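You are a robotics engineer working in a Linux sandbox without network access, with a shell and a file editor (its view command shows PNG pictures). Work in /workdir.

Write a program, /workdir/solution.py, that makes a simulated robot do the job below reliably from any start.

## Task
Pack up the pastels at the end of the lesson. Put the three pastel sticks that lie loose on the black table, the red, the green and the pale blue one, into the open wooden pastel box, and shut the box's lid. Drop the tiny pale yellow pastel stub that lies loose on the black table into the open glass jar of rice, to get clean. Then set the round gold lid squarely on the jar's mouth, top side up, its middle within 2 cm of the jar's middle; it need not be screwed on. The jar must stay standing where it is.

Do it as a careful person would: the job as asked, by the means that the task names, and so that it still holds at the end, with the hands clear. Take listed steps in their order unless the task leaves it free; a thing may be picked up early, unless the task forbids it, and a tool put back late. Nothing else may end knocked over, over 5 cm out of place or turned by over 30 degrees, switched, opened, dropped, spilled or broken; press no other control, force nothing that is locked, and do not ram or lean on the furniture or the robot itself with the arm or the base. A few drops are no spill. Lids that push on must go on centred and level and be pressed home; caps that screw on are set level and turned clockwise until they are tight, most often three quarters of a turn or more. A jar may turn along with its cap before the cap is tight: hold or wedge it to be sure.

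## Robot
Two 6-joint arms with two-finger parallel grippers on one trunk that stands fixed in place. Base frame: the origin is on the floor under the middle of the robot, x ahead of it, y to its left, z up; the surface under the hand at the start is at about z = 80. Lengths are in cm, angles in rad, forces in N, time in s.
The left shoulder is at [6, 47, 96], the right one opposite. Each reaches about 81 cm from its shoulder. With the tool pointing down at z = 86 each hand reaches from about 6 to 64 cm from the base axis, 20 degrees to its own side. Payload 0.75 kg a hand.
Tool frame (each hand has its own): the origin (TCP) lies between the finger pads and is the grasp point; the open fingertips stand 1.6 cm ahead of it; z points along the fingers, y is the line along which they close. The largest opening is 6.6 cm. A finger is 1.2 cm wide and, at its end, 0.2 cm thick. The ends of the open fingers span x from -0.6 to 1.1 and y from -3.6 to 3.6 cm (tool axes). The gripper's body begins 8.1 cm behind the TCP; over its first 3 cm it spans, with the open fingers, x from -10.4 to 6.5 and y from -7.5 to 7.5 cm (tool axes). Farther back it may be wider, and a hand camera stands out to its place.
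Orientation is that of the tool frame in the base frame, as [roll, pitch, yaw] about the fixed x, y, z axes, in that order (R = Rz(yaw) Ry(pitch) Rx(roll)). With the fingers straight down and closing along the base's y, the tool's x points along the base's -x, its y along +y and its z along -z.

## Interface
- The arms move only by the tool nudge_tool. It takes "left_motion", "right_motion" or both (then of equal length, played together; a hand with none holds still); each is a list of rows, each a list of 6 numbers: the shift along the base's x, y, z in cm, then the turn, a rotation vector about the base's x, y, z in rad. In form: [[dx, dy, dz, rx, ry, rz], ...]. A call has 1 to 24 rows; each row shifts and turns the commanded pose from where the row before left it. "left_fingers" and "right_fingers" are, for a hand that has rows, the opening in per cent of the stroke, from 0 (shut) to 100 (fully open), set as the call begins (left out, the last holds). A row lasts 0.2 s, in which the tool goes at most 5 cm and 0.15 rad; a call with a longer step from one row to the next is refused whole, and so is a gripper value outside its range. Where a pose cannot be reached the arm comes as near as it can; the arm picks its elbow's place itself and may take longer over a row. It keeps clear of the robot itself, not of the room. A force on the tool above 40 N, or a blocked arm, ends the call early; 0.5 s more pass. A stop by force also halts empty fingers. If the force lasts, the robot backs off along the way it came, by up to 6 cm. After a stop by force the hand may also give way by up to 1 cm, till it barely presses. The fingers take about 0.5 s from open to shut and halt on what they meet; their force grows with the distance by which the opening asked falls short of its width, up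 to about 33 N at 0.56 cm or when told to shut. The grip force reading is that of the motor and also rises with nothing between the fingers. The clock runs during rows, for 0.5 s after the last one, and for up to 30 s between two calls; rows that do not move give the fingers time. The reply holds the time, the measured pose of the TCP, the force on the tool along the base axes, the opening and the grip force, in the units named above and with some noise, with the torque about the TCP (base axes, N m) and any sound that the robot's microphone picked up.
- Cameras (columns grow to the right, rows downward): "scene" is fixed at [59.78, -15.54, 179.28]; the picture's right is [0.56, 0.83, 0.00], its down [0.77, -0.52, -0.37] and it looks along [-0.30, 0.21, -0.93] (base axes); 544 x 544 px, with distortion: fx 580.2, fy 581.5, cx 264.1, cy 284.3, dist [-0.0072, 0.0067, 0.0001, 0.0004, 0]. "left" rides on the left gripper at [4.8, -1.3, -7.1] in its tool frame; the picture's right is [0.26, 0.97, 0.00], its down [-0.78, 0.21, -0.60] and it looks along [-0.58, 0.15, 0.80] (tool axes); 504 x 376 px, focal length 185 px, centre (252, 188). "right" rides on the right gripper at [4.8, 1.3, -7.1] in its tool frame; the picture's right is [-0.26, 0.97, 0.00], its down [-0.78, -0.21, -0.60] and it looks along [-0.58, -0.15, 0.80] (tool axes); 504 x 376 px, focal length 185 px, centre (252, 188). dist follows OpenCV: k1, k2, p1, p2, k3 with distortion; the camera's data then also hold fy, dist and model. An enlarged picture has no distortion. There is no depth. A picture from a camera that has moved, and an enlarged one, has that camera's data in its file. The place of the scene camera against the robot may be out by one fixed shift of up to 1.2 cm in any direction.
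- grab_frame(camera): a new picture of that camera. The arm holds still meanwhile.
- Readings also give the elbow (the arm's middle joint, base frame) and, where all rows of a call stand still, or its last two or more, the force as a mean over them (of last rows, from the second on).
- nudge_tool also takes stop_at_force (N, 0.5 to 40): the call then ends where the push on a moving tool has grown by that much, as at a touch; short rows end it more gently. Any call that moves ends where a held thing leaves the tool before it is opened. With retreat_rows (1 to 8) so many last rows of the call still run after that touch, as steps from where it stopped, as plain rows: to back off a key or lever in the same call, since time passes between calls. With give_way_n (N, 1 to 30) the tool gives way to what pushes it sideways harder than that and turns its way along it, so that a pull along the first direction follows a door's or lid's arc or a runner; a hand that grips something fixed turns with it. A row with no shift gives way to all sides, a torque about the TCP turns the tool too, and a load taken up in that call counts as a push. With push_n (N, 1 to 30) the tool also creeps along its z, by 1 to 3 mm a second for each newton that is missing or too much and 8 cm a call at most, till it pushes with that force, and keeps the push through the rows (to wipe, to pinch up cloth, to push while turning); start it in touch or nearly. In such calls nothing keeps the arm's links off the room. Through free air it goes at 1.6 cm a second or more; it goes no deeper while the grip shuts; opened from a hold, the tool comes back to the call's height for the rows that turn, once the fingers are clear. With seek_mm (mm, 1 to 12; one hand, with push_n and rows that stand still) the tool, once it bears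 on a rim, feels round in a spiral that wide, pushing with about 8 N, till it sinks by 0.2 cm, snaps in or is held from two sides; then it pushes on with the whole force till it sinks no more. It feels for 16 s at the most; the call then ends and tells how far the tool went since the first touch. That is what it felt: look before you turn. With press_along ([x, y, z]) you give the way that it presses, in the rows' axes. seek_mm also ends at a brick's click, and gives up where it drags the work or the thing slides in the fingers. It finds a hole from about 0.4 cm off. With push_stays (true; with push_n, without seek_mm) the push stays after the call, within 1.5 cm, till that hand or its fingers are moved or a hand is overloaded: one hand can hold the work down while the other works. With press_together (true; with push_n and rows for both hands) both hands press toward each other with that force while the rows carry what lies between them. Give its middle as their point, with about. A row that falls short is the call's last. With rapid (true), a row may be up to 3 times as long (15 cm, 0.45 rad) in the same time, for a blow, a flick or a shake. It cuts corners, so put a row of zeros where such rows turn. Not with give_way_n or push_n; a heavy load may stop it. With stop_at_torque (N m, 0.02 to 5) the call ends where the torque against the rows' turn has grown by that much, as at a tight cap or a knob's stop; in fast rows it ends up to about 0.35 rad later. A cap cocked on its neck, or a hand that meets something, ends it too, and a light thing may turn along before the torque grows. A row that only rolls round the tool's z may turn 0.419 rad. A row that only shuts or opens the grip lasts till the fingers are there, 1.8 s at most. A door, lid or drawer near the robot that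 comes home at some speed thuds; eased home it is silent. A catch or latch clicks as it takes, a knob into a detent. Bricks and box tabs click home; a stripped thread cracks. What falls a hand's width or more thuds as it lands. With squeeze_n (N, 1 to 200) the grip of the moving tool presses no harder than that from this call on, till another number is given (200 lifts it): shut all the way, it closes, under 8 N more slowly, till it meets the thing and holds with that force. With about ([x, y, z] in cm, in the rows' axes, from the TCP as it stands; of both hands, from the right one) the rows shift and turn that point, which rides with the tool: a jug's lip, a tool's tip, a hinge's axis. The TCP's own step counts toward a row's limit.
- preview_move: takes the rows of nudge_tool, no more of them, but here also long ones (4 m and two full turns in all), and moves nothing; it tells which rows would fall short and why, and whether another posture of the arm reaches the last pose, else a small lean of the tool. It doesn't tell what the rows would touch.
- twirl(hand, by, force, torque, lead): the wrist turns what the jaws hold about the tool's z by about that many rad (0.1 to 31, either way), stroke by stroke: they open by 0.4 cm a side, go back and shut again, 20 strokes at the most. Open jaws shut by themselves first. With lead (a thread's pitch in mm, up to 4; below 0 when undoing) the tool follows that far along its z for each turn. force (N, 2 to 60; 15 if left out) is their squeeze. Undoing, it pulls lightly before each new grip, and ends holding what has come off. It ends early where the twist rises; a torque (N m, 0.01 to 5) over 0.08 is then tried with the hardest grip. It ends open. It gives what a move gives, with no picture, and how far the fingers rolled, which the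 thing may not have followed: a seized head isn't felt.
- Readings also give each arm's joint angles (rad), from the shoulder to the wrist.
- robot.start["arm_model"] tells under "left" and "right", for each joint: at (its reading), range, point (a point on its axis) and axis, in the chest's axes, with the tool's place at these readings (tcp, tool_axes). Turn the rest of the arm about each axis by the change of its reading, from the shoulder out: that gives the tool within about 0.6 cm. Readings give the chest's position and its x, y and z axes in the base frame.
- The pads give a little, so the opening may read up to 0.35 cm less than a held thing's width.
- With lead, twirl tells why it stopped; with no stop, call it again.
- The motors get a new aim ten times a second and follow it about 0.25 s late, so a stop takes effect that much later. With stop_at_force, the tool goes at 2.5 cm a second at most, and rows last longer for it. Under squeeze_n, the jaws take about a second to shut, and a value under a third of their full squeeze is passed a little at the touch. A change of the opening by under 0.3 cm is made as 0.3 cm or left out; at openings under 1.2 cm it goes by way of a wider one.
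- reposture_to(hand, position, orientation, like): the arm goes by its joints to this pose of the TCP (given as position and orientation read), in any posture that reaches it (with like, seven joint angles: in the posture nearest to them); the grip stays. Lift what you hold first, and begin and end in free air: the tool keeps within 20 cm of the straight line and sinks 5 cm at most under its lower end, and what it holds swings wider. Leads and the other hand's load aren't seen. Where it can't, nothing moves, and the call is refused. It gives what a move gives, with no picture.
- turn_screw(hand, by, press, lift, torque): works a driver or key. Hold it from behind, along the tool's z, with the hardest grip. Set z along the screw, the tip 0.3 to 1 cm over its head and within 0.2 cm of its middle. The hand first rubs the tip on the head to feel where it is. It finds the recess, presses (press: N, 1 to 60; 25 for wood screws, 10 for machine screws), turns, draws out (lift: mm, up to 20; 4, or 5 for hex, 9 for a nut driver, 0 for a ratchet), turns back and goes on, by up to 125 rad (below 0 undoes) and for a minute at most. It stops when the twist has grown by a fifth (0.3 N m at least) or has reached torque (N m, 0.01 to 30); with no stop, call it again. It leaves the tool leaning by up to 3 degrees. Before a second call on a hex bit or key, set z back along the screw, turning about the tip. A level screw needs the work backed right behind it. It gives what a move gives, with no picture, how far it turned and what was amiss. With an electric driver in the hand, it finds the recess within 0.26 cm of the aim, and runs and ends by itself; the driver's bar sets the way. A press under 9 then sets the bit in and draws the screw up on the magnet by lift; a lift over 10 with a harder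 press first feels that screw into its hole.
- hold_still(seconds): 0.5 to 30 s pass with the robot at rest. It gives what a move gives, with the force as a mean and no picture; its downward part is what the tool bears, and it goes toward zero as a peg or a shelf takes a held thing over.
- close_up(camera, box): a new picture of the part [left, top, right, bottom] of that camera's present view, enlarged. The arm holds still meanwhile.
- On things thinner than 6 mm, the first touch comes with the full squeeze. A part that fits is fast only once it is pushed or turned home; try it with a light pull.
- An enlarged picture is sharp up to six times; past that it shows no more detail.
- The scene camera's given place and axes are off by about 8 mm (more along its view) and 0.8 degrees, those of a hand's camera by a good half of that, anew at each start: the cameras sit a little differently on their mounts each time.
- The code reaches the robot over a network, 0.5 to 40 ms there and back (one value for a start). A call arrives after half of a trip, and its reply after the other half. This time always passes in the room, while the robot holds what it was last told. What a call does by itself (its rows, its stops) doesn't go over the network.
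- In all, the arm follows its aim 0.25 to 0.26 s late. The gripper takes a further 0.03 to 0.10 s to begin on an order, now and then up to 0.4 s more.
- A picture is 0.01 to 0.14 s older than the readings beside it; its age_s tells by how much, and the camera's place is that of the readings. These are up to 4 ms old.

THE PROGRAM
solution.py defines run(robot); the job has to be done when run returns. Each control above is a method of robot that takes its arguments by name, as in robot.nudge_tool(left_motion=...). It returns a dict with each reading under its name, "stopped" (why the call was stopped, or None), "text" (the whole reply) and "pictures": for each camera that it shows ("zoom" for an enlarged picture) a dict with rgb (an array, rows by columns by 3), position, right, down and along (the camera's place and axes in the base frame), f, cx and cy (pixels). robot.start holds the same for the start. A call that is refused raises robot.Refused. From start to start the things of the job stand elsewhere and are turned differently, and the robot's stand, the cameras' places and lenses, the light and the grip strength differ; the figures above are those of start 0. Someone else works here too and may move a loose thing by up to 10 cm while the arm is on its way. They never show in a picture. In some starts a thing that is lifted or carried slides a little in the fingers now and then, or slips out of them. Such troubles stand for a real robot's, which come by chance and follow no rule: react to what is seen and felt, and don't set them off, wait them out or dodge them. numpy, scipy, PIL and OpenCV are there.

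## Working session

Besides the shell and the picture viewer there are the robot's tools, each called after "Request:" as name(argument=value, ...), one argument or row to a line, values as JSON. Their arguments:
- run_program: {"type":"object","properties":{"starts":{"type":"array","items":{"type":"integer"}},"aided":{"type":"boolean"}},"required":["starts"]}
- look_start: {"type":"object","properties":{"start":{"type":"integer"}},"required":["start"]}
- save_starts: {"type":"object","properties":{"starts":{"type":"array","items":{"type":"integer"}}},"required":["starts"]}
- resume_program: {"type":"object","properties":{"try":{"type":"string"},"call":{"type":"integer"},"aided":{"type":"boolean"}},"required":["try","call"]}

Start 0 reads:
time: 0.0
left_position: [27.88, 8.04, 111.41]
left_orientation: [3.131, -0.005, 3.14]
left_wrist_force: [0.3, 0.0, -0.3]
left_moment: [-0.01, 0.01, -0.02]
left_grip_width: 6.59
left_finger_force: 0.1
left_joint angles: [1.059, 0.374, 0.0, 0.871, 0.0, 1.909, 1.058]
left_elbow: [14.12, 32.61, 121.7]
right_position: [26.57, -11.69, 111.41]
right_orientation: [-3.131, -0.005, -3.141]
right_wrist_force: [0.3, -0.4, -1.2]
right_moment: [-0.01, -0.02, -0.03]
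right_grip_width: 6.59
right_finger_force: 0.1
right_joint angles: [1.044, 0.206, 0.0, 1.121, 0.0, 1.827, 1.042]
right_elbow: [11.99, -36.6, 124.1]
chest position: [0.0, 0.01, 95.99]
chest axes: [[1.0, -0.0002, 0.0], [0.0002, 1.0, 0.0], [0.0, 0.0, 1.0]]
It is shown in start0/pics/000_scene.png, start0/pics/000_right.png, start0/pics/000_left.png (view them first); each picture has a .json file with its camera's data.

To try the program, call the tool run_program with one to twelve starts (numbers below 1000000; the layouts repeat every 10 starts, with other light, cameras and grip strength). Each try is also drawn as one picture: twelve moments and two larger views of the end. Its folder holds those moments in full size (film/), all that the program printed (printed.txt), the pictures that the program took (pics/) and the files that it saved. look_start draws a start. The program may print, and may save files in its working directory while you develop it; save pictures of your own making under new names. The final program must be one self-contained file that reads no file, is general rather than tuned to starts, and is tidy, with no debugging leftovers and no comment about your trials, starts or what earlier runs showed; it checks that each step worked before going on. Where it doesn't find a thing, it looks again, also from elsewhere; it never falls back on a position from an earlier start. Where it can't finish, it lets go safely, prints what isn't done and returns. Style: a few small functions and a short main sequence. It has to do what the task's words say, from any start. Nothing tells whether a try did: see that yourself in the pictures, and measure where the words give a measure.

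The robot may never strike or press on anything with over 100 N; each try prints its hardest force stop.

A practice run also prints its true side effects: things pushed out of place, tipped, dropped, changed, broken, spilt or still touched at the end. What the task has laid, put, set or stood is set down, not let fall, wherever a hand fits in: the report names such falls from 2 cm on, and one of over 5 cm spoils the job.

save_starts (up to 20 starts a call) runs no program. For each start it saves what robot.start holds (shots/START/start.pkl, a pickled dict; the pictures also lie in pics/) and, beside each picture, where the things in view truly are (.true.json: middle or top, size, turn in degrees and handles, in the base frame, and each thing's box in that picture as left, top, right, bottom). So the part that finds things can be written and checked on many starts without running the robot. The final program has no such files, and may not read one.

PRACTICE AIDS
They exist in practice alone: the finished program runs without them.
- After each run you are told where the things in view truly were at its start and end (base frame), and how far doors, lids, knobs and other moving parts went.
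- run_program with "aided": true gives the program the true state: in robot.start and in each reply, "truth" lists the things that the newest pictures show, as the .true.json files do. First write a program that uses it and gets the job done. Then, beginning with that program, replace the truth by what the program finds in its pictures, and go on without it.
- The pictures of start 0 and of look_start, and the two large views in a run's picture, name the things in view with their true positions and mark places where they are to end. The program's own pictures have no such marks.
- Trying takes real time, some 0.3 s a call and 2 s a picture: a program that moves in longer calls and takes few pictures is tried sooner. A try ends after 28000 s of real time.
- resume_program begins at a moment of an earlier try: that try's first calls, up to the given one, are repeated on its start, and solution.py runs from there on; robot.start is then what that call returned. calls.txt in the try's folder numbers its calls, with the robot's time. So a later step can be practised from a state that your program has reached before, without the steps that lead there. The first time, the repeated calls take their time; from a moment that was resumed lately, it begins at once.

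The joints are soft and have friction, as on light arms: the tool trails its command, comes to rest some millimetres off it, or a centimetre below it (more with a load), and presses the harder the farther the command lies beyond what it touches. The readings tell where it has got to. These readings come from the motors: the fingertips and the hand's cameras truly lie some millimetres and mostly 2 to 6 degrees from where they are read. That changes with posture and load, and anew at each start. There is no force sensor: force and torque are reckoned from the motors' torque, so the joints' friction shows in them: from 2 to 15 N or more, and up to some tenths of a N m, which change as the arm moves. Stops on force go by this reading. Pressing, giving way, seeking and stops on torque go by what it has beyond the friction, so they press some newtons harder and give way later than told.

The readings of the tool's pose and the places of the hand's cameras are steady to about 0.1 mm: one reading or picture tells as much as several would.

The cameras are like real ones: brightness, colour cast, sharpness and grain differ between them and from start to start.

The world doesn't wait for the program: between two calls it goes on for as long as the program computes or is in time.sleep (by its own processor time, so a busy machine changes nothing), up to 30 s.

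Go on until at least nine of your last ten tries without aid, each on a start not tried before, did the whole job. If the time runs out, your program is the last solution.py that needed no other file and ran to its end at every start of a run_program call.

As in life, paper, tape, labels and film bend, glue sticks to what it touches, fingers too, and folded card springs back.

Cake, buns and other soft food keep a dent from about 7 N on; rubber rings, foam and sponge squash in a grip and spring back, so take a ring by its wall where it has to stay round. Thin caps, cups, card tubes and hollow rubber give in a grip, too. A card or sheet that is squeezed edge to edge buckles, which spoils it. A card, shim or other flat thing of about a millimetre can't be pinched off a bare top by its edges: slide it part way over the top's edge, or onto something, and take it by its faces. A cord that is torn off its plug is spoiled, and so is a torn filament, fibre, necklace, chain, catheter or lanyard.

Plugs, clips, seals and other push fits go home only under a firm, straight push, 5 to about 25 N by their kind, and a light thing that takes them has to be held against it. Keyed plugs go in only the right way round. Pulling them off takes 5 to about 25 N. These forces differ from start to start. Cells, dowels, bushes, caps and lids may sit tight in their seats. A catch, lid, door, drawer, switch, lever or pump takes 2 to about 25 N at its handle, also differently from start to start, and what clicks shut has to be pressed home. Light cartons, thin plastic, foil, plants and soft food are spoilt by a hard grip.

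```bash
cd /workdir; ls -laR . | head -60; cat start0/pics/*.json; nproc; free -g; python3 -V
```

```text
.:
total 16
drwxr-xr-x  4 agent agent 4096 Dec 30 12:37 .
drwxr-xr-x 22 root  root  4096 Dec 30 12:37 ..
drwxr-xr-x  2 agent agent 4096 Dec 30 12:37 pics
drwxr-xr-x  3 agent agent 4096 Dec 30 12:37 start0

./pics:
total 8
drwxr-xr-x 2 agent agent 4096 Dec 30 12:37 .
drwxr-xr-x 4 agent agent 4096 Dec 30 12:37 ..

./start0:
total 12
drwxr-xr-x 3 agent agent 4096 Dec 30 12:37 .
drwxr-xr-x 4 agent agent 4096 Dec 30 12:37 ..
drwxr-xr-x 2 agent agent 4096 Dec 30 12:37 pics

./start0/pics:
total 1108
drwxr-xr-x 2 agent agent   4096 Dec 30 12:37 .
drwxr-xr-x 3 agent agent   4096 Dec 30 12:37 ..
-rw-r--r-- 1 agent agent    195 Jan  1  1970 000_left.json
-rw-r--r-- 1 agent agent 298896 Jan  1  1970 000_left.png
-rw-r--r-- 1 agent agent    199 Jan  1  1970 000_right.json
-rw-r--r-- 1 agent agent 298412 Jan  1  1970 000_right.png
-rw-r--r-- 1 agent agent    273 Jan  1  1970 000_scene.json
-rw-r--r-- 1 agent agent 515609 Jan  1  1970 000_scene.png
{"position": [23.03, 6.59, 118.43], "right": [-0.2539, 0.9671, 0.0119], "down": [0.7788, 0.1971, 0.5955], "along": [0.5736, 0.1606, -0.8033], "f": 184.6, "cx": 252.0, "cy": 188.0, "age_s": 0.094}{"position": [21.74, -10.45, 118.54], "right": [0.2561, 0.9666, -0.0106], "down": [0.7784, -0.1996, 0.5952], "along": [0.5732, -0.1607, -0.8035], "f": 184.6, "cx": 252.0, "cy": 188.0, "age_s": 0.091}{"position": [59.78, -15.54, 179.28], "right": [0.5613, 0.8276, 0.0], "down": [0.7693, -0.5218, -0.3685], "along": [-0.305, 0.2069, -0.9296], "f": 580.2, "cx": 264.1, "cy": 284.3, "fy": 581.5, "dist": [-0.0072, 0.0067, 0.0001, 0.0004, 0], "model": "radial", "age_s": 0.086}2
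               total        used        free      shared  buff/cache   available
Mem:               3           0           3           0           0           3
Swap:              0           0           0
Python 3.13.15
```

View /workdir/start0/pics/000_scene.png

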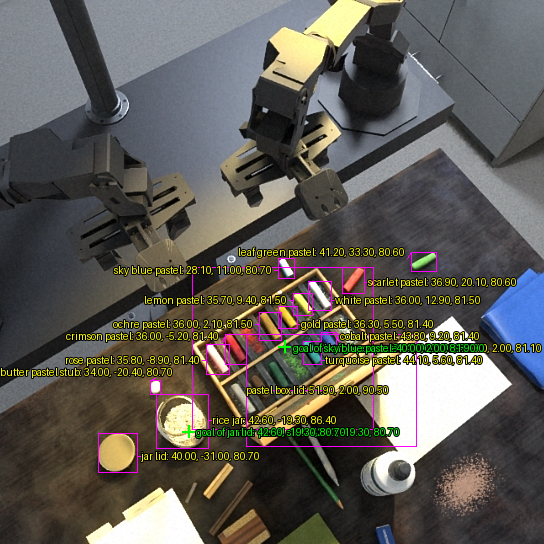

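View /workdir/start0/pics/000_right.png

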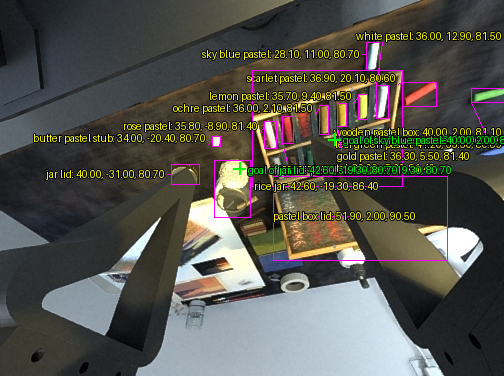

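View /workdir/start0/pics/000_left.png

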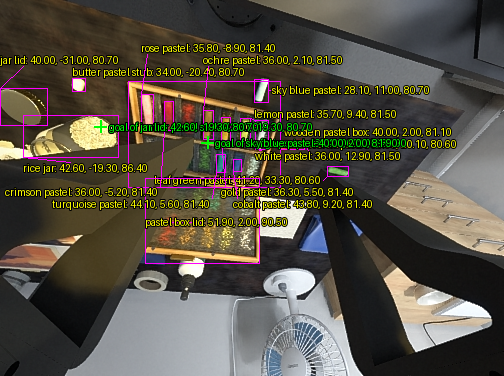

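Request:
save_starts(
  starts=[0,1,2,3,4,5,6,7,8,9,10,11,12,13,14,15,16,17,18,19],
)

```text
shots/0: start.pkl, pics/000_scene.true.json, pics/000_right.true.json, pics/000_left.true.json
shots/1: start.pkl, pics/000_scene.true.json, pics/000_right.true.json, pics/000_left.true.json
shots/2: start.pkl, pics/000_scene.true.json, pics/000_right.true.json, pics/000_left.true.json
shots/3: start.pkl, pics/000_scene.true.json, pics/000_right.true.json, pics/000_left.true.json
shots/4: start.pkl, pics/000_scene.true.json, pics/000_right.true.json, pics/000_left.true.json
shots/5: start.pkl, pics/000_scene.true.json, pics/000_right.true.json, pics/000_left.true.json
shots/6: start.pkl, pics/000_scene.true.json, pics/000_right.true.json, pics/000_left.true.json
shots/7: start.pkl, pics/000_scene.true.json, pics/000_right.true.json, pics/000_left.true.json
shots/8: start.pkl, pics/000_scene.true.json, pics/000_right.true.json, pics/000_left.true.json
shots/9: start.pkl, pics/000_scene.true.json, pics/000_right.true.json, pics/000_left.true.json
shots/10: start.pkl, pics/000_scene.true.json, pics/000_right.true.json, pics/000_left.true.json
shots/11: start.pkl, pics/000_scene.true.json, pics/000_right.true.json, pics/000_left.true.json
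shots/12: start.pkl, pics/000_scene.true.json, pics/000_right.true.json, pics/000_left.true.json
shots/13: start.pkl, pics/000_scene.true.json, pics/000_right.true.json, pics/000_left.true.json
shots/14: start.pkl, pics/000_scene.true.json, pics/000_right.true.json, pics/000_left.true.json
shots/15: start.pkl, pics/000_scene.true.json, pics/000_right.true.json, pics/000_left.true.json
shots/16: start.pkl, pics/000_scene.true.json, pics/000_right.true.json, pics/000_left.true.json
shots/17: start.pkl, pics/000_scene.true.json, pics/000_right.true.json, pics/000_left.true.json
shots/18: start.pkl, pics/000_scene.true.json, pics/000_right.true.json, pics/000_left.true.json
shots/19: start.pkl, pics/000_scene.true.json, pics/000_right.true.json, pics/000_left.true.json
```

```bash
cd /workdir; ls -R shots/0; cat shots/0/pics/000_scene.true.json; python3 -c "
import pickle
d=pickle.load(open('shots/0/start.pkl','rb'))
for k,v in d.items():
    if k=='pictures':
        for c,p in v.items(): print(c,{a:(b if a!='rgb' else b.shape) for a,b in p.items()})
    else: print(k,':',v)
"; pip list 2>/dev/null
```

```text
shots/0:
pics
start.pkl

shots/0/pics:
000_left.json
000_left.png
000_left.true.json
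000_right.json
000_right.png
000_right.true.json
000_scene.json
000_scene.png
000_scene.true.json
{"time_s": 0.0, "things": [{"name": "scarlet pastel", "centre": [36.9, 20.1, 80.6], "size": [5.4, 1.5, 1.3], "yaw": 109.0, "tilt": 0, "foot_top_z": [80.0, 81.3], "box": [342, 267, 364, 293]}, {"name": "wooden pastel box", "centre": [40.0, 2.0, 81.1], "size": [27.0, 17.0, 2.2], "yaw": -90.0, "tilt": 0, "foot_top_z": [80.0, 82.2], "box": [192, 267, 373, 429]}, {"name": "leaf green pastel", "centre": [41.2, 33.3, 80.6], "size": [5.4, 1.4, 1.3], "yaw": 87.0, "tilt": 1, "foot_top_z": [80.0, 81.3], "box": [411, 252, 436, 271]}, {"name": "sky blue pastel", "centre": [28.1, 11.0, 80.7], "size": [3.8, 1.5, 1.3], "yaw": 174.0, "tilt": 0, "foot_top_z": [80.0, 81.3], "box": [278, 258, 294, 278]}, {"name": "pastel box lid", "centre": [51.9, 2.0, 90.5], "handles": [[53.8, 2.0, 99.3]], "moves": "turns", "axis": [0.0, 1.0, 0.0], "pivot": [48.7, 2.0, 82.2], "now": 104.0, "shut_open": [0.0, 104.0], "box": [246, 334, 416, 446]}, {"name": "butter pastel stub", "centre": [34.0, -20.4, 80.7], "size": [2.1, 1.5, 1.4], "yaw": -31.0, "tilt": 1, "foot_top_z": [80.0, 81.4], "box": [150, 380, 160, 394]}, {"name": "rice jar", "centre": [42.6, -19.3, 86.4], "size": [7.2, 7.2, 12.8], "yaw": -21.0, "tilt": 0, "foot_top_z": [80.0, 92.8], "box": [156, 394, 208, 448]}, {"name": "jar lid", "centre": [40.0, -31.0, 80.7], "size": [6.1, 6.1, 1.5], "yaw": -90.0, "tilt": 0, "foot_top_z": [80.0, 81.5], "box": [98, 433, 137, 472]}, {"name": "lemon pastel", "centre": [35.7, 9.4, 81.5], "size": [4.4, 1.4, 1.3], "yaw": 3.0, "tilt": 0, "foot_top_z": [80.8, 82.1], "box": [293, 293, 312, 315]}, {"name": "gold pastel", "centre": [36.3, 5.5, 81.4], "size": [4.5, 1.4, 1.3], "yaw": 2.0, "tilt": 0, "foot_top_z": [80.8, 82.1], "box":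 [278, 306, 297, 328]}, {"name": "white pastel", "centre": [36.0, 12.9, 81.5], "size": [5.8, 1.5, 1.3], "yaw": -1.0, "tilt": 0, "foot_top_z": [80.8, 82.1], "box": [308, 281, 331, 310]}, {"name": "ochre pastel", "centre": [36.0, 2.1, 81.5], "size": [5.4, 1.5, 1.3], "yaw": -1.0, "tilt": 0, "foot_top_z": [80.8, 82.1], "box": [259, 312, 281, 340]}, {"name": "rose pastel", "centre": [35.8, -8.9, 81.4], "size": [5.8, 1.4, 1.3], "yaw": 1.0, "tilt": 0, "foot_top_z": [80.8, 82.1], "box": [206, 344, 229, 374]}, {"name": "crimson pastel", "centre": [36.0, -5.2, 81.4], "size": [5.5, 1.4, 1.3], "yaw": 0.0, "tilt": 0, "foot_top_z": [80.8, 82.1], "box": [225, 334, 246, 364]}, {"name": "cobalt pastel", "centre": [43.8, 9.2, 81.4], "size": [2.9, 1.4, 1.3], "yaw": 2.0, "tilt": 0, "foot_top_z": [80.8, 82.1], "box": [321, 332, 336, 348]}, {"name": "turquoise pastel", "centre": [44.1, 5.6, 81.4], "size": [4.3, 1.4, 1.3], "yaw": -2.0, "tilt": 0, "foot_top_z": [80.8, 82.1], "box": [303, 341, 321, 364]}]}stopped : None
text : time: 0.0
left_position: [27.88, 8.04, 111.41]
left_orientation: [3.131, -0.005, 3.14]
left_wrist_force: [0.3, 0.0, -0.3]
left_moment: [-0.01, 0.01, -0.02]
left_grip_width: 6.59
left_finger_force: 0.1
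left_joint angles: [1.059, 0.374, 0.0, 0.871, 0.0, 1.909, 1.058]
left_elbow: [14.12, 32.61, 121.7]
right_position: [26.57, -11.69, 111.41]
right_orientation: [-3.131, -0.005, -3.141]
right_wrist_force: [0.3, -0.4, -1.2]
right_moment: [-0.01, -0.02, -0.03]
right_grip_width: 6.59
right_finger_force: 0.1
right_joint angles: [1.044, 0.206, 0.0, 1.121, 0.0, 1.827, 1.042]
right_elbow: [11.99, -36.6, 124.1]
chest position: [0.0, 0.01, 95.99]
chest axes: [[1.0, -0.0002, 0.0], [0.0002, 1.0, 0.0], [0.0, 0.0, 1.0]]
time : 0.0
left_position : [27.88, 8.04, 111.41]
left_orientation : [3.131, -0.005, 3.14]
left_wrist_force : [0.3, 0.0, -0.3]
left_moment : [-0.01, 0.01, -0.02]
left_grip_width : 6.59
left_finger_force : 0.1
left_joint angles : [1.059, 0.374, 0.0, 0.871, 0.0, 1.909, 1.058]
left_elbow : [14.12, 32.61, 121.7]
right_position : [26.57, -11.69, 111.41]
right_orientation : [-3.131, -0.005, -3.141]
right_wrist_force : [0.3, -0.4, -1.2]
right_moment : [-0.01, -0.02, -0.03]
right_grip_width : 6.59
right_finger_force : 0.1
right_joint angles : [1.044, 0.206, 0.0, 1.121, 0.0, 1.827, 1.042]
right_elbow : [11.99, -36.6, 124.1]
chest position : [0.0, 0.01, 95.99]
chest axes : [[1.0, -0.0002, 0.0], [0.0002, 1.0, 0.0], [0.0, 0.0, 1.0]]
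scene {'position': array([ 59.78, -15.54, 179.28]), 'right': array([0.5613, 0.8276, 0.    ]), 'down': array([ 0.7693, -0.5218, -0.3685]), 'along': array([-0.305 ,  0.2069, -0.9296]), 'f': 580.2, 'cx': 264.1, 'cy': 284.3, 'fy': 581.5, 'dist': array([-0.0072,  0.0067,  0.0001,  0.0004,  0.    ]), 'model': 'radial', 'age_s': 0.086, 'rgb': (544, 544, 3)}
right {'position': array([ 21.74, -10.45, 118.54]), 'right': array([ 0.2561,  0.9666, -0.0106]), 'down': array([ 0.7784, -0.1996,  0.5952]), 'along': array([ 0.5732, -0.1607, -0.8035]), 'f': 184.6, 'cx': 252.0, 'cy': 188.0, 'age_s': 0.091, 'rgb': (376, 504, 3)}
left {'position': array([ 23.03,   6.59, 118.43]), 'right': array([-0.2539,  0.9671,  0.0119]), 'down': array([0.7788, 0.1971, 0.5955]), 'along': array([ 0.5736,  0.1606, -0.8033]), 'f': 184.6, 'cx': 252.0, 'cy': 188.0, 'age_s': 0.094, 'rgb': (376, 504, 3)}
arm_model : {'left': {'at': [1.05907, 0.37402, 0.0, 0.87022, -0.00017, 1.91009, 1.05715], 'range': [[-3.05433, 3.05433], [-1.81514, 1.22173], [0.0, 0.0], [0.03491, 3.10669], [-3.05433, 3.05433], [-1.8326, 2.19911], [-3.05433, 3.05433]], 'point': [[6.0, 47.0, -4.81], [6.0, 47.0, 0.0], [6.0, 47.0, 0.0], [14.08, 32.61, 25.75], [23.36, 16.09, 32.16], [28.0, 7.83, 35.37], [27.93, 7.95, 24.89]], 'axis': [[0.0, 0.0, -1.0], [0.8719, 0.4897, 0.0], [0.0, 0.0, 0.0], [0.8719, 0.4897, 0.0], [-0.4638, 0.8259, -0.3207], [0.8719, 0.4897, 0.0002], [0.0061, -0.0112, 0.9999]], 'slides': [False, False, False, False, False, False, False], 'tcp': [27.88, 8.06, 15.4], 'tool_axes': [[-1.0, 0.001, 0.0053], [0.001, 0.9999, 0.0112], [-0.0053, 0.0112, -0.9999]]}, 'right': {'at': [1.04301, 0.20682, 0.0, 1.1198, 0.00052, 1.82666, 1.04144], 'range': [[-3.05433, 3.05433], [-1.81514, 1.22173], [0.0, 0.0], [0.03491, 3.10669], [-3.05433, 3.05433], [-1.8326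, 2.19911], [-3.05433, 3.05433]], 'point': [[6.0, -47.0, -4.8], [6.0, -47.0, 0.0], [6.0, -47.0, 0.0], [12.04, -36.64, 28.14], [21.81, -19.88, 32.97], [26.69, -11.49, 35.39], [26.63, -11.6, 24.92]], 'axis': [[0.0, 0.0, 1.0], [-0.864, 0.5036, 0.0], [0.0, 0.0, 0.0], [-0.864, 0.5036, 0.0], [0.4886, 0.8383, 0.2417], [-0.864, 0.5035, 0.0005], [-0.0063, -0.01, -0.9999]], 'slides': [False, False, False, False, False, False, False], 'tcp': [26.58, -11.69, 15.42], 'tool_axes': [[-1.0, -0.001, 0.0055], [-0.0011, 1.0, -0.01], [-0.0055, -0.01, -0.9999]]}}
```

```bash
cd /workdir; python3 -c "
import json,pickle
for s in range(20):
    t=json.load(open(f'shots/{s}/pics/000_scene.true.json'))['things']
    d=pickle.load(open(f'shots/{s}/start.pkl','rb'))
    print('--- start',s, d['left_position'],d['right_position'],d['chest position'], d['pictures']['scene']['position'])
    names=set()
    for c in ['scene','left','right']:
      for x in json.load(open(f'shots/{s}/pics/000_{c}.true.json'))['things']:
        if x['name'] in names: continue
        names.add(x['name'])
        if s>=10 and x['name'].split()[0] in ('lemon','gold','white','ochre','rose','crimson','cobalt','turquoise'): continue
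        print('  ',c[0],x['name'],{k:v for k,v in x.items() if k not in('name','box','moves','foot_top_z','tilt')})
" > all.txt; head -190 all.txt | cut -c1-220
python3 -c "
from PIL import Image
for k in range(3):
    W=Image.new('RGB',(544*2*1,544*2))
    for i in range(4):
        s=k*4+i
        W.paste(Image.open(f'shots/{s}/pics/000_scene.png'),((i%2)*544,(i//2)*544))
    W.save(f'pics/m{k}.png')
"
```

```text
--- start 0 [27.88, 8.04, 111.41] [26.57, -11.69, 111.41] [0.0, 0.01, 95.99] [ 59.78 -15.54 179.28]
   s scarlet pastel {'centre': [36.9, 20.1, 80.6], 'size': [5.4, 1.5, 1.3], 'yaw': 109.0}
   s wooden pastel box {'centre': [40.0, 2.0, 81.1], 'size': [27.0, 17.0, 2.2], 'yaw': -90.0}
   s leaf green pastel {'centre': [41.2, 33.3, 80.6], 'size': [5.4, 1.4, 1.3], 'yaw': 87.0}
   s sky blue pastel {'centre': [28.1, 11.0, 80.7], 'size': [3.8, 1.5, 1.3], 'yaw': 174.0}
   s pastel box lid {'centre': [51.9, 2.0, 90.5], 'handles': [[53.8, 2.0, 99.3]], 'axis': [0.0, 1.0, 0.0], 'pivot': [48.7, 2.0, 82.2], 'now': 104.0, 'shut_open': [0.0, 104.0]}
   s butter pastel stub {'centre': [34.0, -20.4, 80.7], 'size': [2.1, 1.5, 1.4], 'yaw': -31.0}
   s rice jar {'centre': [42.6, -19.3, 86.4], 'size': [7.2, 7.2, 12.8], 'yaw': -21.0}
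   s jar lid {'centre': [40.0, -31.0, 80.7], 'size': [6.1, 6.1, 1.5], 'yaw': -90.0}
   s lemon pastel {'centre': [35.7, 9.4, 81.5], 'size': [4.4, 1.4, 1.3], 'yaw': 3.0}
   s gold pastel {'centre': [36.3, 5.5, 81.4], 'size': [4.5, 1.4, 1.3], 'yaw': 2.0}
   s white pastel {'centre': [36.0, 12.9, 81.5], 'size': [5.8, 1.5, 1.3], 'yaw': -1.0}
   s ochre pastel {'centre': [36.0, 2.1, 81.5], 'size': [5.4, 1.5, 1.3], 'yaw': -1.0}
   s rose pastel {'centre': [35.8, -8.9, 81.4], 'size': [5.8, 1.4, 1.3], 'yaw': 1.0}
   s crimson pastel {'centre': [36.0, -5.2, 81.4], 'size': [5.5, 1.4, 1.3], 'yaw': 0.0}
   s cobalt pastel {'centre': [43.8, 9.2, 81.4], 'size': [2.9, 1.4, 1.3], 'yaw': 2.0}
   s turquoise pastel {'centre': [44.1, 5.6, 81.4], 'size': [4.3, 1.4, 1.3], 'yaw': -2.0}
--- start 1 [26.43, 12.06, 111.39] [26.67, -11.55, 111.36] [-0.01, -0.0, 96.01] [ 53.42  -5.15 181.48]
   s scarlet pastel {'centre': [31.6, 21.7, 80.6], 'size': [5.4, 1.5, 1.3], 'yaw': -32.0}
   s wooden pastel box {'centre': [40.0, 2.0, 81.1], 'size': [27.0, 17.0, 2.2], 'yaw': -90.0}
   s leaf green pastel {'centre': [47.4, 26.6, 80.6], 'size': [5.4, 1.4, 1.3], 'yaw': 82.0}
   s sky blue pastel {'centre': [29.1, 7.9, 80.7], 'size': [3.8, 1.5, 1.3], 'yaw': 96.0}
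   s pastel box lid {'centre': [51.9, 2.0, 90.5], 'handles': [[53.8, 2.0, 99.3]], 'axis': [0.0, 1.0, 0.0], 'pivot': [48.7, 2.0, 82.2], 'now': 104.0, 'shut_open': [0.0, 104.0]}
   s butter pastel stub {'centre': [35.7, -24.7, 80.7], 'size': [2.1, 1.5, 1.4], 'yaw': -166.0}
   s rice jar {'centre': [38.7, -18.4, 86.4], 'size': [7.2, 7.2, 12.8], 'yaw': -8.0}
   s jar lid {'centre': [40.0, -31.0, 80.7], 'size': [6.1, 6.1, 1.5], 'yaw': -90.0}
   s white pastel {'centre': [36.0, 12.9, 81.5], 'size': [5.8, 1.5, 1.3], 'yaw': -1.0}
   s lemon pastel {'centre': [35.7, 9.4, 81.5], 'size': [4.4, 1.4, 1.3], 'yaw': 3.0}
   s rose pastel {'centre': [35.8, -8.9, 81.4], 'size': [5.8, 1.4, 1.3], 'yaw': 1.0}
   s crimson pastel {'centre': [36.0, -5.2, 81.4], 'size': [5.5, 1.4, 1.3], 'yaw': 0.0}
   s gold pastel {'centre': [36.3, 5.5, 81.4], 'size': [4.5, 1.4, 1.3], 'yaw': 2.0}
   s ochre pastel {'centre': [36.0, 2.1, 81.5], 'size': [5.4, 1.5, 1.3], 'yaw': -1.0}
   s cobalt pastel {'centre': [43.8, 9.2, 81.4], 'size': [2.9, 1.4, 1.3], 'yaw': 2.0}
   s ash grey pastel {'centre': [44.1, -8.9, 81.4], 'size': [5.8, 1.5, 1.3], 'yaw': 2.0}
--- start 2 [28.6, 21.0, 114.42] [28.5, -5.5, 111.31] [0.01, 0.01, 95.99] [ 58.67  -2.43 180.9 ]
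   s scarlet pastel {'centre': [38.9, 37.1, 80.6], 'size': [5.4, 1.5, 1.3], 'yaw': 19.0}
   s wooden pastel box {'centre': [45.0, 12.0, 81.1], 'size': [27.0, 17.0, 2.2], 'yaw': -90.0}
   s leaf green pastel {'centre': [48.6, 41.0, 80.6], 'size': [5.4, 1.4, 1.3], 'yaw': -49.0}
   s sky blue pastel {'centre': [31.4, 23.0, 80.7], 'size': [3.8, 1.5, 1.3], 'yaw': 89.0}
   s pastel box lid {'centre': [56.9, 12.0, 90.5], 'handles': [[58.8, 12.0, 99.3]], 'axis': [0.0, 1.0, 0.0], 'pivot': [53.7, 12.0, 82.2], 'now': 104.0, 'shut_open': [0.0, 104.0]}
   s butter pastel stub {'centre': [50.8, -15.1, 80.7], 'size': [2.1, 1.5, 1.4], 'yaw': -82.0}
   s rice jar {'centre': [43.1, -7.7, 86.4], 'size': [7.2, 7.2, 12.8], 'yaw': -90.0}
   s jar lid {'centre': [45.0, -21.0, 80.7], 'size': [6.1, 6.1, 1.5], 'yaw': -90.0}
   s rose pastel {'centre': [40.8, 1.1, 81.4], 'size': [5.8, 1.4, 1.3], 'yaw': 1.0}
   s crimson pastel {'centre': [41.0, 4.8, 81.4], 'size': [5.5, 1.4, 1.3], 'yaw': 0.0}
   s lemon pastel {'centre': [40.7, 19.4, 81.5], 'size': [4.4, 1.4, 1.3], 'yaw': 3.0}
   s white pastel {'centre': [41.0, 22.9, 81.5], 'size': [5.8, 1.5, 1.3], 'yaw': -1.0}
   s gold pastel {'centre': [41.3, 15.5, 81.4], 'size': [4.5, 1.4, 1.3], 'yaw': 2.0}
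   s ochre pastel {'centre': [41.0, 12.1, 81.5], 'size': [5.4, 1.5, 1.3], 'yaw': -1.0}
   s ash grey pastel {'centre': [49.1, 1.1, 81.4], 'size': [5.8, 1.5, 1.3], 'yaw': 2.0}
   s umber pastel {'centre': [49.1, 4.6, 81.5], 'size': [4.3, 1.5, 1.3], 'yaw': 3.0}
--- start 3 [31.0, 17.1, 111.41] [28.76, -4.28, 111.26] [0.0, 0.0, 95.98] [ 53.32 -15.83 183.74]
   s scarlet pastel {'centre': [36.3, 29.7, 80.6], 'size': [5.4, 1.5, 1.3], 'yaw': -8.0}
   s wooden pastel box {'centre': [40.0, 12.0, 81.1], 'size': [27.0, 17.0, 2.2], 'yaw': -90.0}
   s leaf green pastel {'centre': [38.1, 41.7, 80.6], 'size': [5.4, 1.4, 1.3], 'yaw': -157.0}
   s sky blue pastel {'centre': [26.8, 13.7, 80.7], 'size': [3.8, 1.5, 1.3], 'yaw': 53.0}
   s pastel box lid {'centre': [51.9, 12.0, 90.5], 'handles': [[53.8, 12.0, 99.3]], 'axis': [0.0, 1.0, 0.0], 'pivot': [48.7, 12.0, 82.2], 'now': 104.0, 'shut_open': [0.0, 104.0]}
   s butter pastel stub {'centre': [27.3, -28.2, 80.7], 'size': [2.1, 1.5, 1.4], 'yaw': -123.0}
   s rice jar {'centre': [33.2, -7.2, 86.4], 'size': [7.2, 7.2, 12.8], 'yaw': -100.0}
   s jar lid {'centre': [40.0, -21.0, 80.7], 'size': [6.1, 6.1, 1.5], 'yaw': -90.0}
   s lemon pastel {'centre': [35.7, 19.4, 81.5], 'size': [4.4, 1.4, 1.3], 'yaw': 3.0}
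   s gold pastel {'centre': [36.3, 15.5, 81.4], 'size': [4.5, 1.4, 1.3], 'yaw': 2.0}
   s ochre pastel {'centre': [36.0, 12.1, 81.5], 'size': [5.4, 1.5, 1.3], 'yaw': -1.0}
   s white pastel {'centre': [36.0, 22.9, 81.5], 'size': [5.8, 1.5, 1.3], 'yaw': -1.0}
   s rose pastel {'centre': [35.8, 1.1, 81.4], 'size': [5.8, 1.4, 1.3], 'yaw': 1.0}
   s crimson pastel {'centre': [36.0, 4.8, 81.4], 'size': [5.5, 1.4, 1.3], 'yaw': 0.0}
   s cobalt pastel {'centre': [43.8, 19.2, 81.4], 'size': [2.9, 1.4, 1.3], 'yaw': 2.0}
   s turquoise pastel {'centre': [44.1, 15.6, 81.4], 'size': [4.3, 1.4, 1.3], 'yaw': -2.0}
--- start 4 [27.73, 8.36, 111.37] [30.33, -18.27, 114.91] [0.01, 0.01, 96.01] [ 60.03   8.63 178.23]
   s scarlet pastel {'centre': [41.3, 23.9, 80.6], 'size': [5.4, 1.5, 1.3], 'yaw': -30.0}
   s wooden pastel box {'centre': [40.0, -3.0, 81.1], 'size': [27.0, 17.0, 2.2], 'yaw': -90.0}
   s leaf green pastel {'centre': [47.9, 18.7, 80.6], 'size': [5.4, 1.4, 1.3], 'yaw': 6.0}
   s sky blue pastel {'centre': [24.6, 11.5, 80.7], 'size': [3.8, 1.5, 1.3], 'yaw': -34.0}
   s pastel box lid {'centre': [51.9, -3.0, 90.5], 'handles': [[53.8, -3.0, 99.3]], 'axis': [0.0, 1.0, 0.0], 'pivot': [48.7, -3.0, 82.2], 'now': 104.0, 'shut_open': [0.0, 104.0]}
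   s butter pastel stub {'centre': [30.3, -34.1, 80.7], 'size': [2.1, 1.5, 1.4], 'yaw': -72.0}
   s rice jar {'centre': [41.9, -25.3, 86.4], 'size': [7.2, 7.2, 12.8], 'yaw': 161.0}
   s jar lid {'centre': [40.0, -36.0, 80.7], 'size': [6.1, 6.1, 1.5], 'yaw': -90.0}
   s white pastel {'centre': [36.0, 7.9, 81.5], 'size': [5.8, 1.5, 1.3], 'yaw': -1.0}
   s lemon pastel {'centre': [35.7, 4.4, 81.5], 'size': [4.4, 1.4, 1.3], 'yaw': 3.0}
   s gold pastel {'centre': [36.3, 0.5, 81.4], 'size': [4.5, 1.4, 1.3], 'yaw': 2.0}
   s ochre pastel {'centre': [36.0, -2.9, 81.5], 'size': [5.4, 1.5, 1.3], 'yaw': -1.0}
   s cobalt pastel {'centre': [43.8, 4.2, 81.4], 'size': [2.9, 1.4, 1.3], 'yaw': 2.0}
   s rose pastel {'centre': [35.8, -13.9, 81.4], 'size': [5.8, 1.4, 1.3], 'yaw': 1.0}
   s turquoise pastel {'centre': [44.1, 0.6, 81.4], 'size': [4.3, 1.4, 1.3], 'yaw': -2.0}
   s crimson pastel {'centre': [36.0, -10.2, 81.4], 'size': [5.5, 1.4, 1.3], 'yaw': 0.0}
--- start 5 [26.15, 12.67, 114.13] [27.38, -9.58, 111.42] [0.01, -0.0, 95.99] [ 56.45 -14.6  179.35]
   s scarlet pastel {'centre': [31.4, 26.1, 80.6], 'size': [5.4, 1.5, 1.3], 'yaw': 164.0}
   s wooden pastel box {'centre': [40.0, 7.0, 81.1], 'size': [27.0, 17.0, 2.2], 'yaw': -90.0}
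   s leaf green pastel {'centre': [42.2, 38.2, 80.6], 'size': [5.4, 1.4, 1.3], 'yaw': -51.0}
   s sky blue pastel {'centre': [24.3, 19.3, 80.7], 'size': [3.8, 1.5, 1.3], 'yaw': -63.0}
   s pastel box lid {'centre': [51.9, 7.0, 90.5], 'handles': [[53.8, 7.0, 99.3]], 'axis': [0.0, 1.0, 0.0], 'pivot': [48.7, 7.0, 82.2], 'now': 104.0, 'shut_open': [0.0, 104.0]}
   s butter pastel stub {'centre': [37.0, -10.6, 80.7], 'size': [2.1, 1.5, 1.4], 'yaw': -66.0}
   s rice jar {'centre': [40.2, -17.6, 86.4], 'size': [7.2, 7.2, 12.8], 'yaw': 82.0}
   s jar lid {'centre': [40.0, -26.0, 80.7], 'size': [6.1, 6.1, 1.5], 'yaw': -90.0}
   s rose pastel {'centre': [35.8, -3.9, 81.4], 'size': [5.8, 1.4, 1.3], 'yaw': 1.0}
   s crimson pastel {'centre': [36.0, -0.2, 81.4], 'size': [5.5, 1.4, 1.3], 'yaw': 0.0}
   s lemon pastel {'centre': [35.7, 14.4, 81.5], 'size': [4.4, 1.4, 1.3], 'yaw': 3.0}
   s gold pastel {'centre': [36.3, 10.5, 81.4], 'size': [4.5, 1.4, 1.3], 'yaw': 2.0}
   s ash grey pastel {'centre': [44.1, -3.9, 81.4], 'size': [5.8, 1.5, 1.3], 'yaw': 2.0}
   s ochre pastel {'centre': [36.0, 7.1, 81.5], 'size': [5.4, 1.5, 1.3], 'yaw': -1.0}
   s white pastel {'centre': [36.0, 17.9, 81.5], 'size': [5.8, 1.5, 1.3], 'yaw': -1.0}
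   s umber pastel {'centre': [44.1, -0.4, 81.5], 'size': [4.3, 1.5, 1.3], 'yaw': 3.0}
--- start 6 [27.04, 10.61, 111.39] [27.24, -9.99, 111.46] [-0.01, 0.01, 96.02] [ 50.6    8.39 182.07]
   s scarlet pastel {'centre': [36.6, 33.2, 80.6], 'size': [5.4, 1.5, 1.3], 'yaw': -171.0}
   s wooden pastel box {'centre': [45.0, 7.0, 81.1], 'size': [27.0, 17.0, 2.2], 'yaw': -90.0}
   s leaf green pastel {'centre': [45.9, 25.8, 80.6], 'size': [5.4, 1.4, 1.3], 'yaw': -51.0}
   s sky blue pastel {'centre': [29.9, 17.3, 80.7], 'size': [3.8, 1.5, 1.3], 'yaw': -37.0}
   s pastel box lid {'centre': [56.9, 7.0, 90.5], 'handles': [[58.8, 7.0, 99.3]], 'axis': [0.0, 1.0, 0.0], 'pivot': [53.7, 7.0, 82.2], 'now': 104.0, 'shut_open': [0.0, 104.0]}
   s butter pastel stub {'centre': [33.6, -22.6, 80.7], 'size': [2.1, 1.5, 1.4], 'yaw': -75.0}
   s rice jar {'centre': [46.9, -13.6, 86.4], 'size': [7.2, 7.2, 12.8], 'yaw': 15.0}
   s jar lid {'centre': [45.0, -26.0, 80.7], 'size': [6.1, 6.1, 1.5], 'yaw': -90.0}
   s lemon pastel {'centre': [40.7, 14.4, 81.5], 'size': [4.4, 1.4, 1.3], 'yaw': 3.0}
   s gold pastel {'centre': [41.3, 10.5, 81.4], 'size': [4.5, 1.4, 1.3], 'yaw': 2.0}
   s ochre pastel {'centre': [41.1, 7.1, 81.5], 'size': [5.4, 1.5, 1.3], 'yaw': -1.0}
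   s white pastel {'centre': [41.0, 17.9, 81.5], 'size': [5.8, 1.5, 1.3], 'yaw': -1.0}
   s rose pastel {'centre': [40.8, -3.9, 81.4], 'size': [5.8, 1.4, 1.3], 'yaw': 1.0}
   s crimson pastel {'centre': [41.0, -0.2, 81.4], 'size': [5.5, 1.4, 1.3], 'yaw': 0.0}
   s turquoise pastel {'centre': [49.1, 10.6, 81.4], 'size': [4.3, 1.4, 1.3], 'yaw': -2.0}
   s cobalt pastel {'centre': [48.8, 14.2, 81.4], 'size': [2.9, 1.4, 1.3], 'yaw': 2.0}
--- start 7 [27.14, 10.35, 111.32] [26.84, -10.92, 111.4] [-0.01, -0.01, 96.01] [ 54.25   8.14 181.31]
   s scarlet pastel {'centre': [34.5, 26.4, 80.6], 'size': [5.4, 1.5, 1.3], 'yaw': -15.0}
   s wooden pastel box {'centre': [45.0, 2.0, 81.1], 'size': [27.0, 17.0, 2.2], 'yaw': -90.0}
   s leaf green pastel {'centre': [43.6, 19.8, 80.6], 'size': [5.4, 1.4, 1.3], 'yaw': 94.0}
   s sky blue pastel {'centre': [29.8, 17.2, 80.7], 'size': [3.8, 1.5, 1.3], 'yaw': 151.0}
   s pastel box lid {'centre': [56.9, 2.0, 90.5], 'handles': [[58.8, 2.0, 99.3]], 'axis': [0.0, 1.0, 0.0], 'pivot': [53.7, 2.0, 82.2], 'now': 104.0, 'shut_open': [0.0, 104.0]}
   s butter pastel stub {'centre': [38.9, -35.3, 80.7], 'size': [2.1, 1.5, 1.4], 'yaw': 19.0}
   s rice jar {'centre': [49.8, -17.1, 86.4], 'size': [7.2, 7.2, 12.8], 'yaw': -96.0}
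   s jar lid {'centre': [45.0, -31.0, 80.7], 'size': [6.1, 6.1, 1.5], 'yaw': -90.0}
   s lemon pastel {'centre': [40.7, 9.4, 81.5], 'size': [4.4, 1.4, 1.3], 'yaw': 3.0}
   s white pastel {'centre': [41.0, 12.9, 81.5], 'size': [5.8, 1.5, 1.3], 'yaw': -1.0}
   s gold pastel {'centre': [41.3, 5.5, 81.4], 'size': [4.5, 1.4, 1.3], 'yaw': 2.0}
   s rose pastel {'centre': [40.8, -8.9, 81.4], 'size': [5.8, 1.4, 1.3], 'yaw': 1.0}
   s ochre pastel {'centre': [41.0, 2.1, 81.5], 'size': [5.4, 1.5, 1.3], 'yaw': -1.0}
   s crimson pastel {'centre': [41.0, -5.2, 81.4], 'size': [5.5, 1.4, 1.3], 'yaw': 0.0}
   s cobalt pastel {'centre': [48.8, 9.2, 81.4], 'size': [2.9, 1.4, 1.3], 'yaw': 2.0}
   s turquoise pastel {'centre': [49.1, 5.6, 81.4], 'size': [4.3, 1.4, 1.3], 'yaw': -2.0}
--- start 8 [30.86, 28.33, 116.26] [28.75, -4.16, 111.34] [-0.0, -0.0, 96.0] [ 41.4  -17.12 181.82]
   s scarlet pastel {'centre': [32.0, 34.0, 80.6], 'size': [5.4, 1.5, 1.3], 'yaw': -20.0}
   s wooden pastel box {'centre': [40.0, 12.0, 81.1], 'size': [27.0, 17.0, 2.2], 'yaw': -90.0}
   s leaf green pastel {'centre': [44.8, 43.8, 80.6], 'size': [5.4, 1.4, 1.3], 'yaw': -95.0}
   s sky blue pastel {'centre': [30.0, 29.0, 80.7], 'size': [3.8, 1.5, 1.3], 'yaw': 25.0}
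   s pastel box lid {'centre': [51.9, 12.0, 90.5], 'handles': [[53.8, 12.0, 99.3]], 'axis': [0.0, 1.0, 0.0], 'pivot': [48.7, 12.0, 82.2], 'now': 104.0, 'shut_open': [0.0, 104.0]}
   s butter pastel stub {'centre': [25.0, -10.9, 80.7], 'size': [2.1, 1.5, 1.4], 'yaw': 53.0}
   s rice jar {'centre': [40.8, -8.0, 86.4], 'size': [7.2, 7.2, 12.8], 'yaw': -42.0}
   s jar lid {'centre': [40.0, -21.0, 80.7], 'size': [6.1, 6.1, 1.5], 'yaw': -90.0}
   s rose pastel {'centre': [35.8, 1.1, 81.4], 'size': [5.8, 1.4, 1.3], 'yaw': 1.0}
   s crimson pastel {'centre': [36.0, 4.8, 81.4], 'size': [5.5, 1.4, 1.3], 'yaw': 0.0}
   s ash grey pastel {'centre': [44.1, 1.1, 81.4], 'size': [5.8, 1.5, 1.3], 'yaw': 2.0}
   s umber pastel {'centre': [44.1, 4.6, 81.5], 'size': [4.3, 1.5, 1.3], 'yaw': 3.0}
   s ochre pastel {'centre': [36.0, 12.1, 81.5], 'size': [5.4, 1.5, 1.3], 'yaw': -1.0}
   s white pastel {'centre': [36.0, 22.9, 81.5], 'size': [5.8, 1.5, 1.3], 'yaw': -1.0}
   s pine green pastel {'centre': [44.2, 8.4, 81.4], 'size': [5.2, 1.4, 1.3], 'yaw': -2.0}
   s lemon pastel {'centre': [35.7, 19.4, 81.5], 'size': [4.4, 1.4, 1.3], 'yaw': 3.0}
--- start 9 [29.14, 20.2, 111.43] [27.83, -8.19, 111.31] [-0.0, -0.02, 95.99] [ 34.13 -13.98 185.28]
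   s scarlet pastel {'centre': [33.7, 29.9, 80.6], 'size': [5.4, 1.5, 1.3], 'yaw': -41.0}
   s wooden pastel box {'centre': [40.0, 12.0, 81.1], 'size': [27.0, 17.0, 2.2], 'yaw': -90.0}
   s leaf green pastel {'centre': [48.7, 37.9, 80.6], 'size': [5.4, 1.4, 1.3], 'yaw': -101.0}
   s sky blue pastel {'centre': [24.5, 22.9, 80.7], 'size': [3.8, 1.5, 1.3], 'yaw': 55.0}
   s pastel box lid {'centre': [51.9, 12.0, 90.5], 'handles': [[53.8, 12.0, 99.3]], 'axis': [0.0, 1.0, 0.0], 'pivot': [48.7, 12.0, 82.2], 'now': 104.0, 'shut_open': [0.0, 104.0]}
   s butter pastel stub {'centre': [28.2, -23.3, 80.7], 'size': [2.1, 1.5, 1.4], 'yaw': -111.0}
   s rice jar {'centre': [34.0, -11.2, 86.4], 'size': [7.2, 7.2, 12.8], 'yaw': -132.0}
   s jar lid {'centre': [40.0, -21.0, 80.7], 'size': [6.1, 6.1, 1.5], 'yaw': -90.0}
   s lemon pastel {'centre': [35.7, 19.4, 81.5], 'size': [4.4, 1.4, 1.3], 'yaw': 3.0}
   s white pastel {'centre': [36.0, 22.9, 81.5], 'size': [5.8, 1.5, 1.3], 'yaw': -1.0}
   s gold pastel {'centre': [36.3, 15.5, 81.4], 'size': [4.5, 1.4, 1.3], 'yaw': 2.0}
   s ochre pastel {'centre': [36.1, 12.1, 81.5], 'size': [5.4, 1.5, 1.3], 'yaw': -1.0}
   s rose pastel {'centre': [35.8, 1.1, 81.4], 'size': [5.8, 1.4, 1.3], 'yaw': 1.0}
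   s cobalt pastel {'centre': [43.8, 19.2, 81.4], 'size': [2.9, 1.4, 1.3], 'yaw': 2.0}
   s crimson pastel {'centre': [36.0, 4.8, 81.4], 'size': [5.5, 1.4, 1.3], 'yaw': 0.0}
   s turquoise pastel {'centre': [44.1, 15.6, 81.4], 'size': [4.3, 1.4, 1.3], 'yaw': -2.0}
--- start 10 [27.96, 7.86, 111.38] [26.7, -11.35, 111.46] [-0.01, -0.02, 96.0] [ 49.51 -17.23 181.91]
   s scarlet pastel {'centre': [36.9, 20.1, 80.6], 'size': [5.4, 1.5, 1.3], 'yaw': 109.0}
   s wooden pastel box {'centre': [40.0, 2.0, 81.1], 'size': [27.0, 17.0, 2.2], 'yaw': -90.0}
   s leaf green pastel {'centre': [41.2, 33.3, 80.6], 'size': [5.4, 1.4, 1.3], 'yaw': 87.0}
   s sky blue pastel {'centre': [28.1, 11.0, 80.7], 'size': [3.8, 1.5, 1.3], 'yaw': 174.0}
   s pastel box lid {'centre': [51.9, 2.0, 90.5], 'handles': [[53.8, 2.0, 99.3]], 'axis': [0.0, 1.0, 0.0], 'pivot': [48.7, 2.0, 82.2], 'now': 104.0, 'shut_open': [0.0, 104.0]}
   s butter pastel stub {'centre': [34.0, -20.4, 80.7], 'size': [2.1, 1.5, 1.4], 'yaw': -31.0}
   s rice jar {'centre': [42.6, -19.3, 86.4], 'size': [7.2, 7.2, 12.8], 'yaw': -21.0}
   s jar lid {'centre': [40.0, -31.0, 80.7], 'size': [6.1, 6.1, 1.5], 'yaw': -90.0}
--- start 11 [27.33, 9.85, 111.36] [26.27, -12.38, 111.39] [0.02, 0.01, 96.0] [ 34.06 -17.23 183.37]
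   s scarlet pastel {'centre': [31.6, 21.7, 80.6], 'size': [5.4, 1.5, 1.3], 'yaw': -32.0}
   s wooden pastel box {'centre': [40.0, 2.0, 81.1], 'size': [27.0, 17.0, 2.2], 'yaw': -90.0}
   s leaf green pastel {'centre': [47.4, 26.6, 80.6], 'size': [5.4, 1.4, 1.3], 'yaw': 82.0}
   s sky blue pastel {'centre': [29.1, 7.9, 80.7], 'size': [3.8, 1.5, 1.3], 'yaw': 96.0}
   s pastel box lid {'centre': [51.9, 2.0, 90.5], 'handles': [[53.8, 2.0, 99.3]], 'axis': [0.0, 1.0, 0.0], 'pivot': [48.7, 2.0, 82.2], 'now': 104.0, 'shut_open': [0.0, 104.0]}
   s butter pastel stub {'centre': [35.7, -24.7, 80.7], 'size': [2.1, 1.5, 1.4], 'yaw': -166.0}
   s rice jar {'centre': [38.7, -18.4, 86.4], 'size': [7.2, 7.2, 12.8], 'yaw': -8.0}
   s jar lid {'centre': [40.0, -31.0, 80.7], 'size': [6.1, 6.1, 1.5], 'yaw': -90.0}
--- start 12 [29.01, 20.38, 111.45] [27.83, -8.26, 113.77] [0.01, -0.0, 96.0] [ 53.94   0.22 218.13]
   s scarlet pastel {'centre': [38.9, 37.1, 80.6], 'size': [5.4, 1.5, 1.3], 'yaw': 19.0}
```

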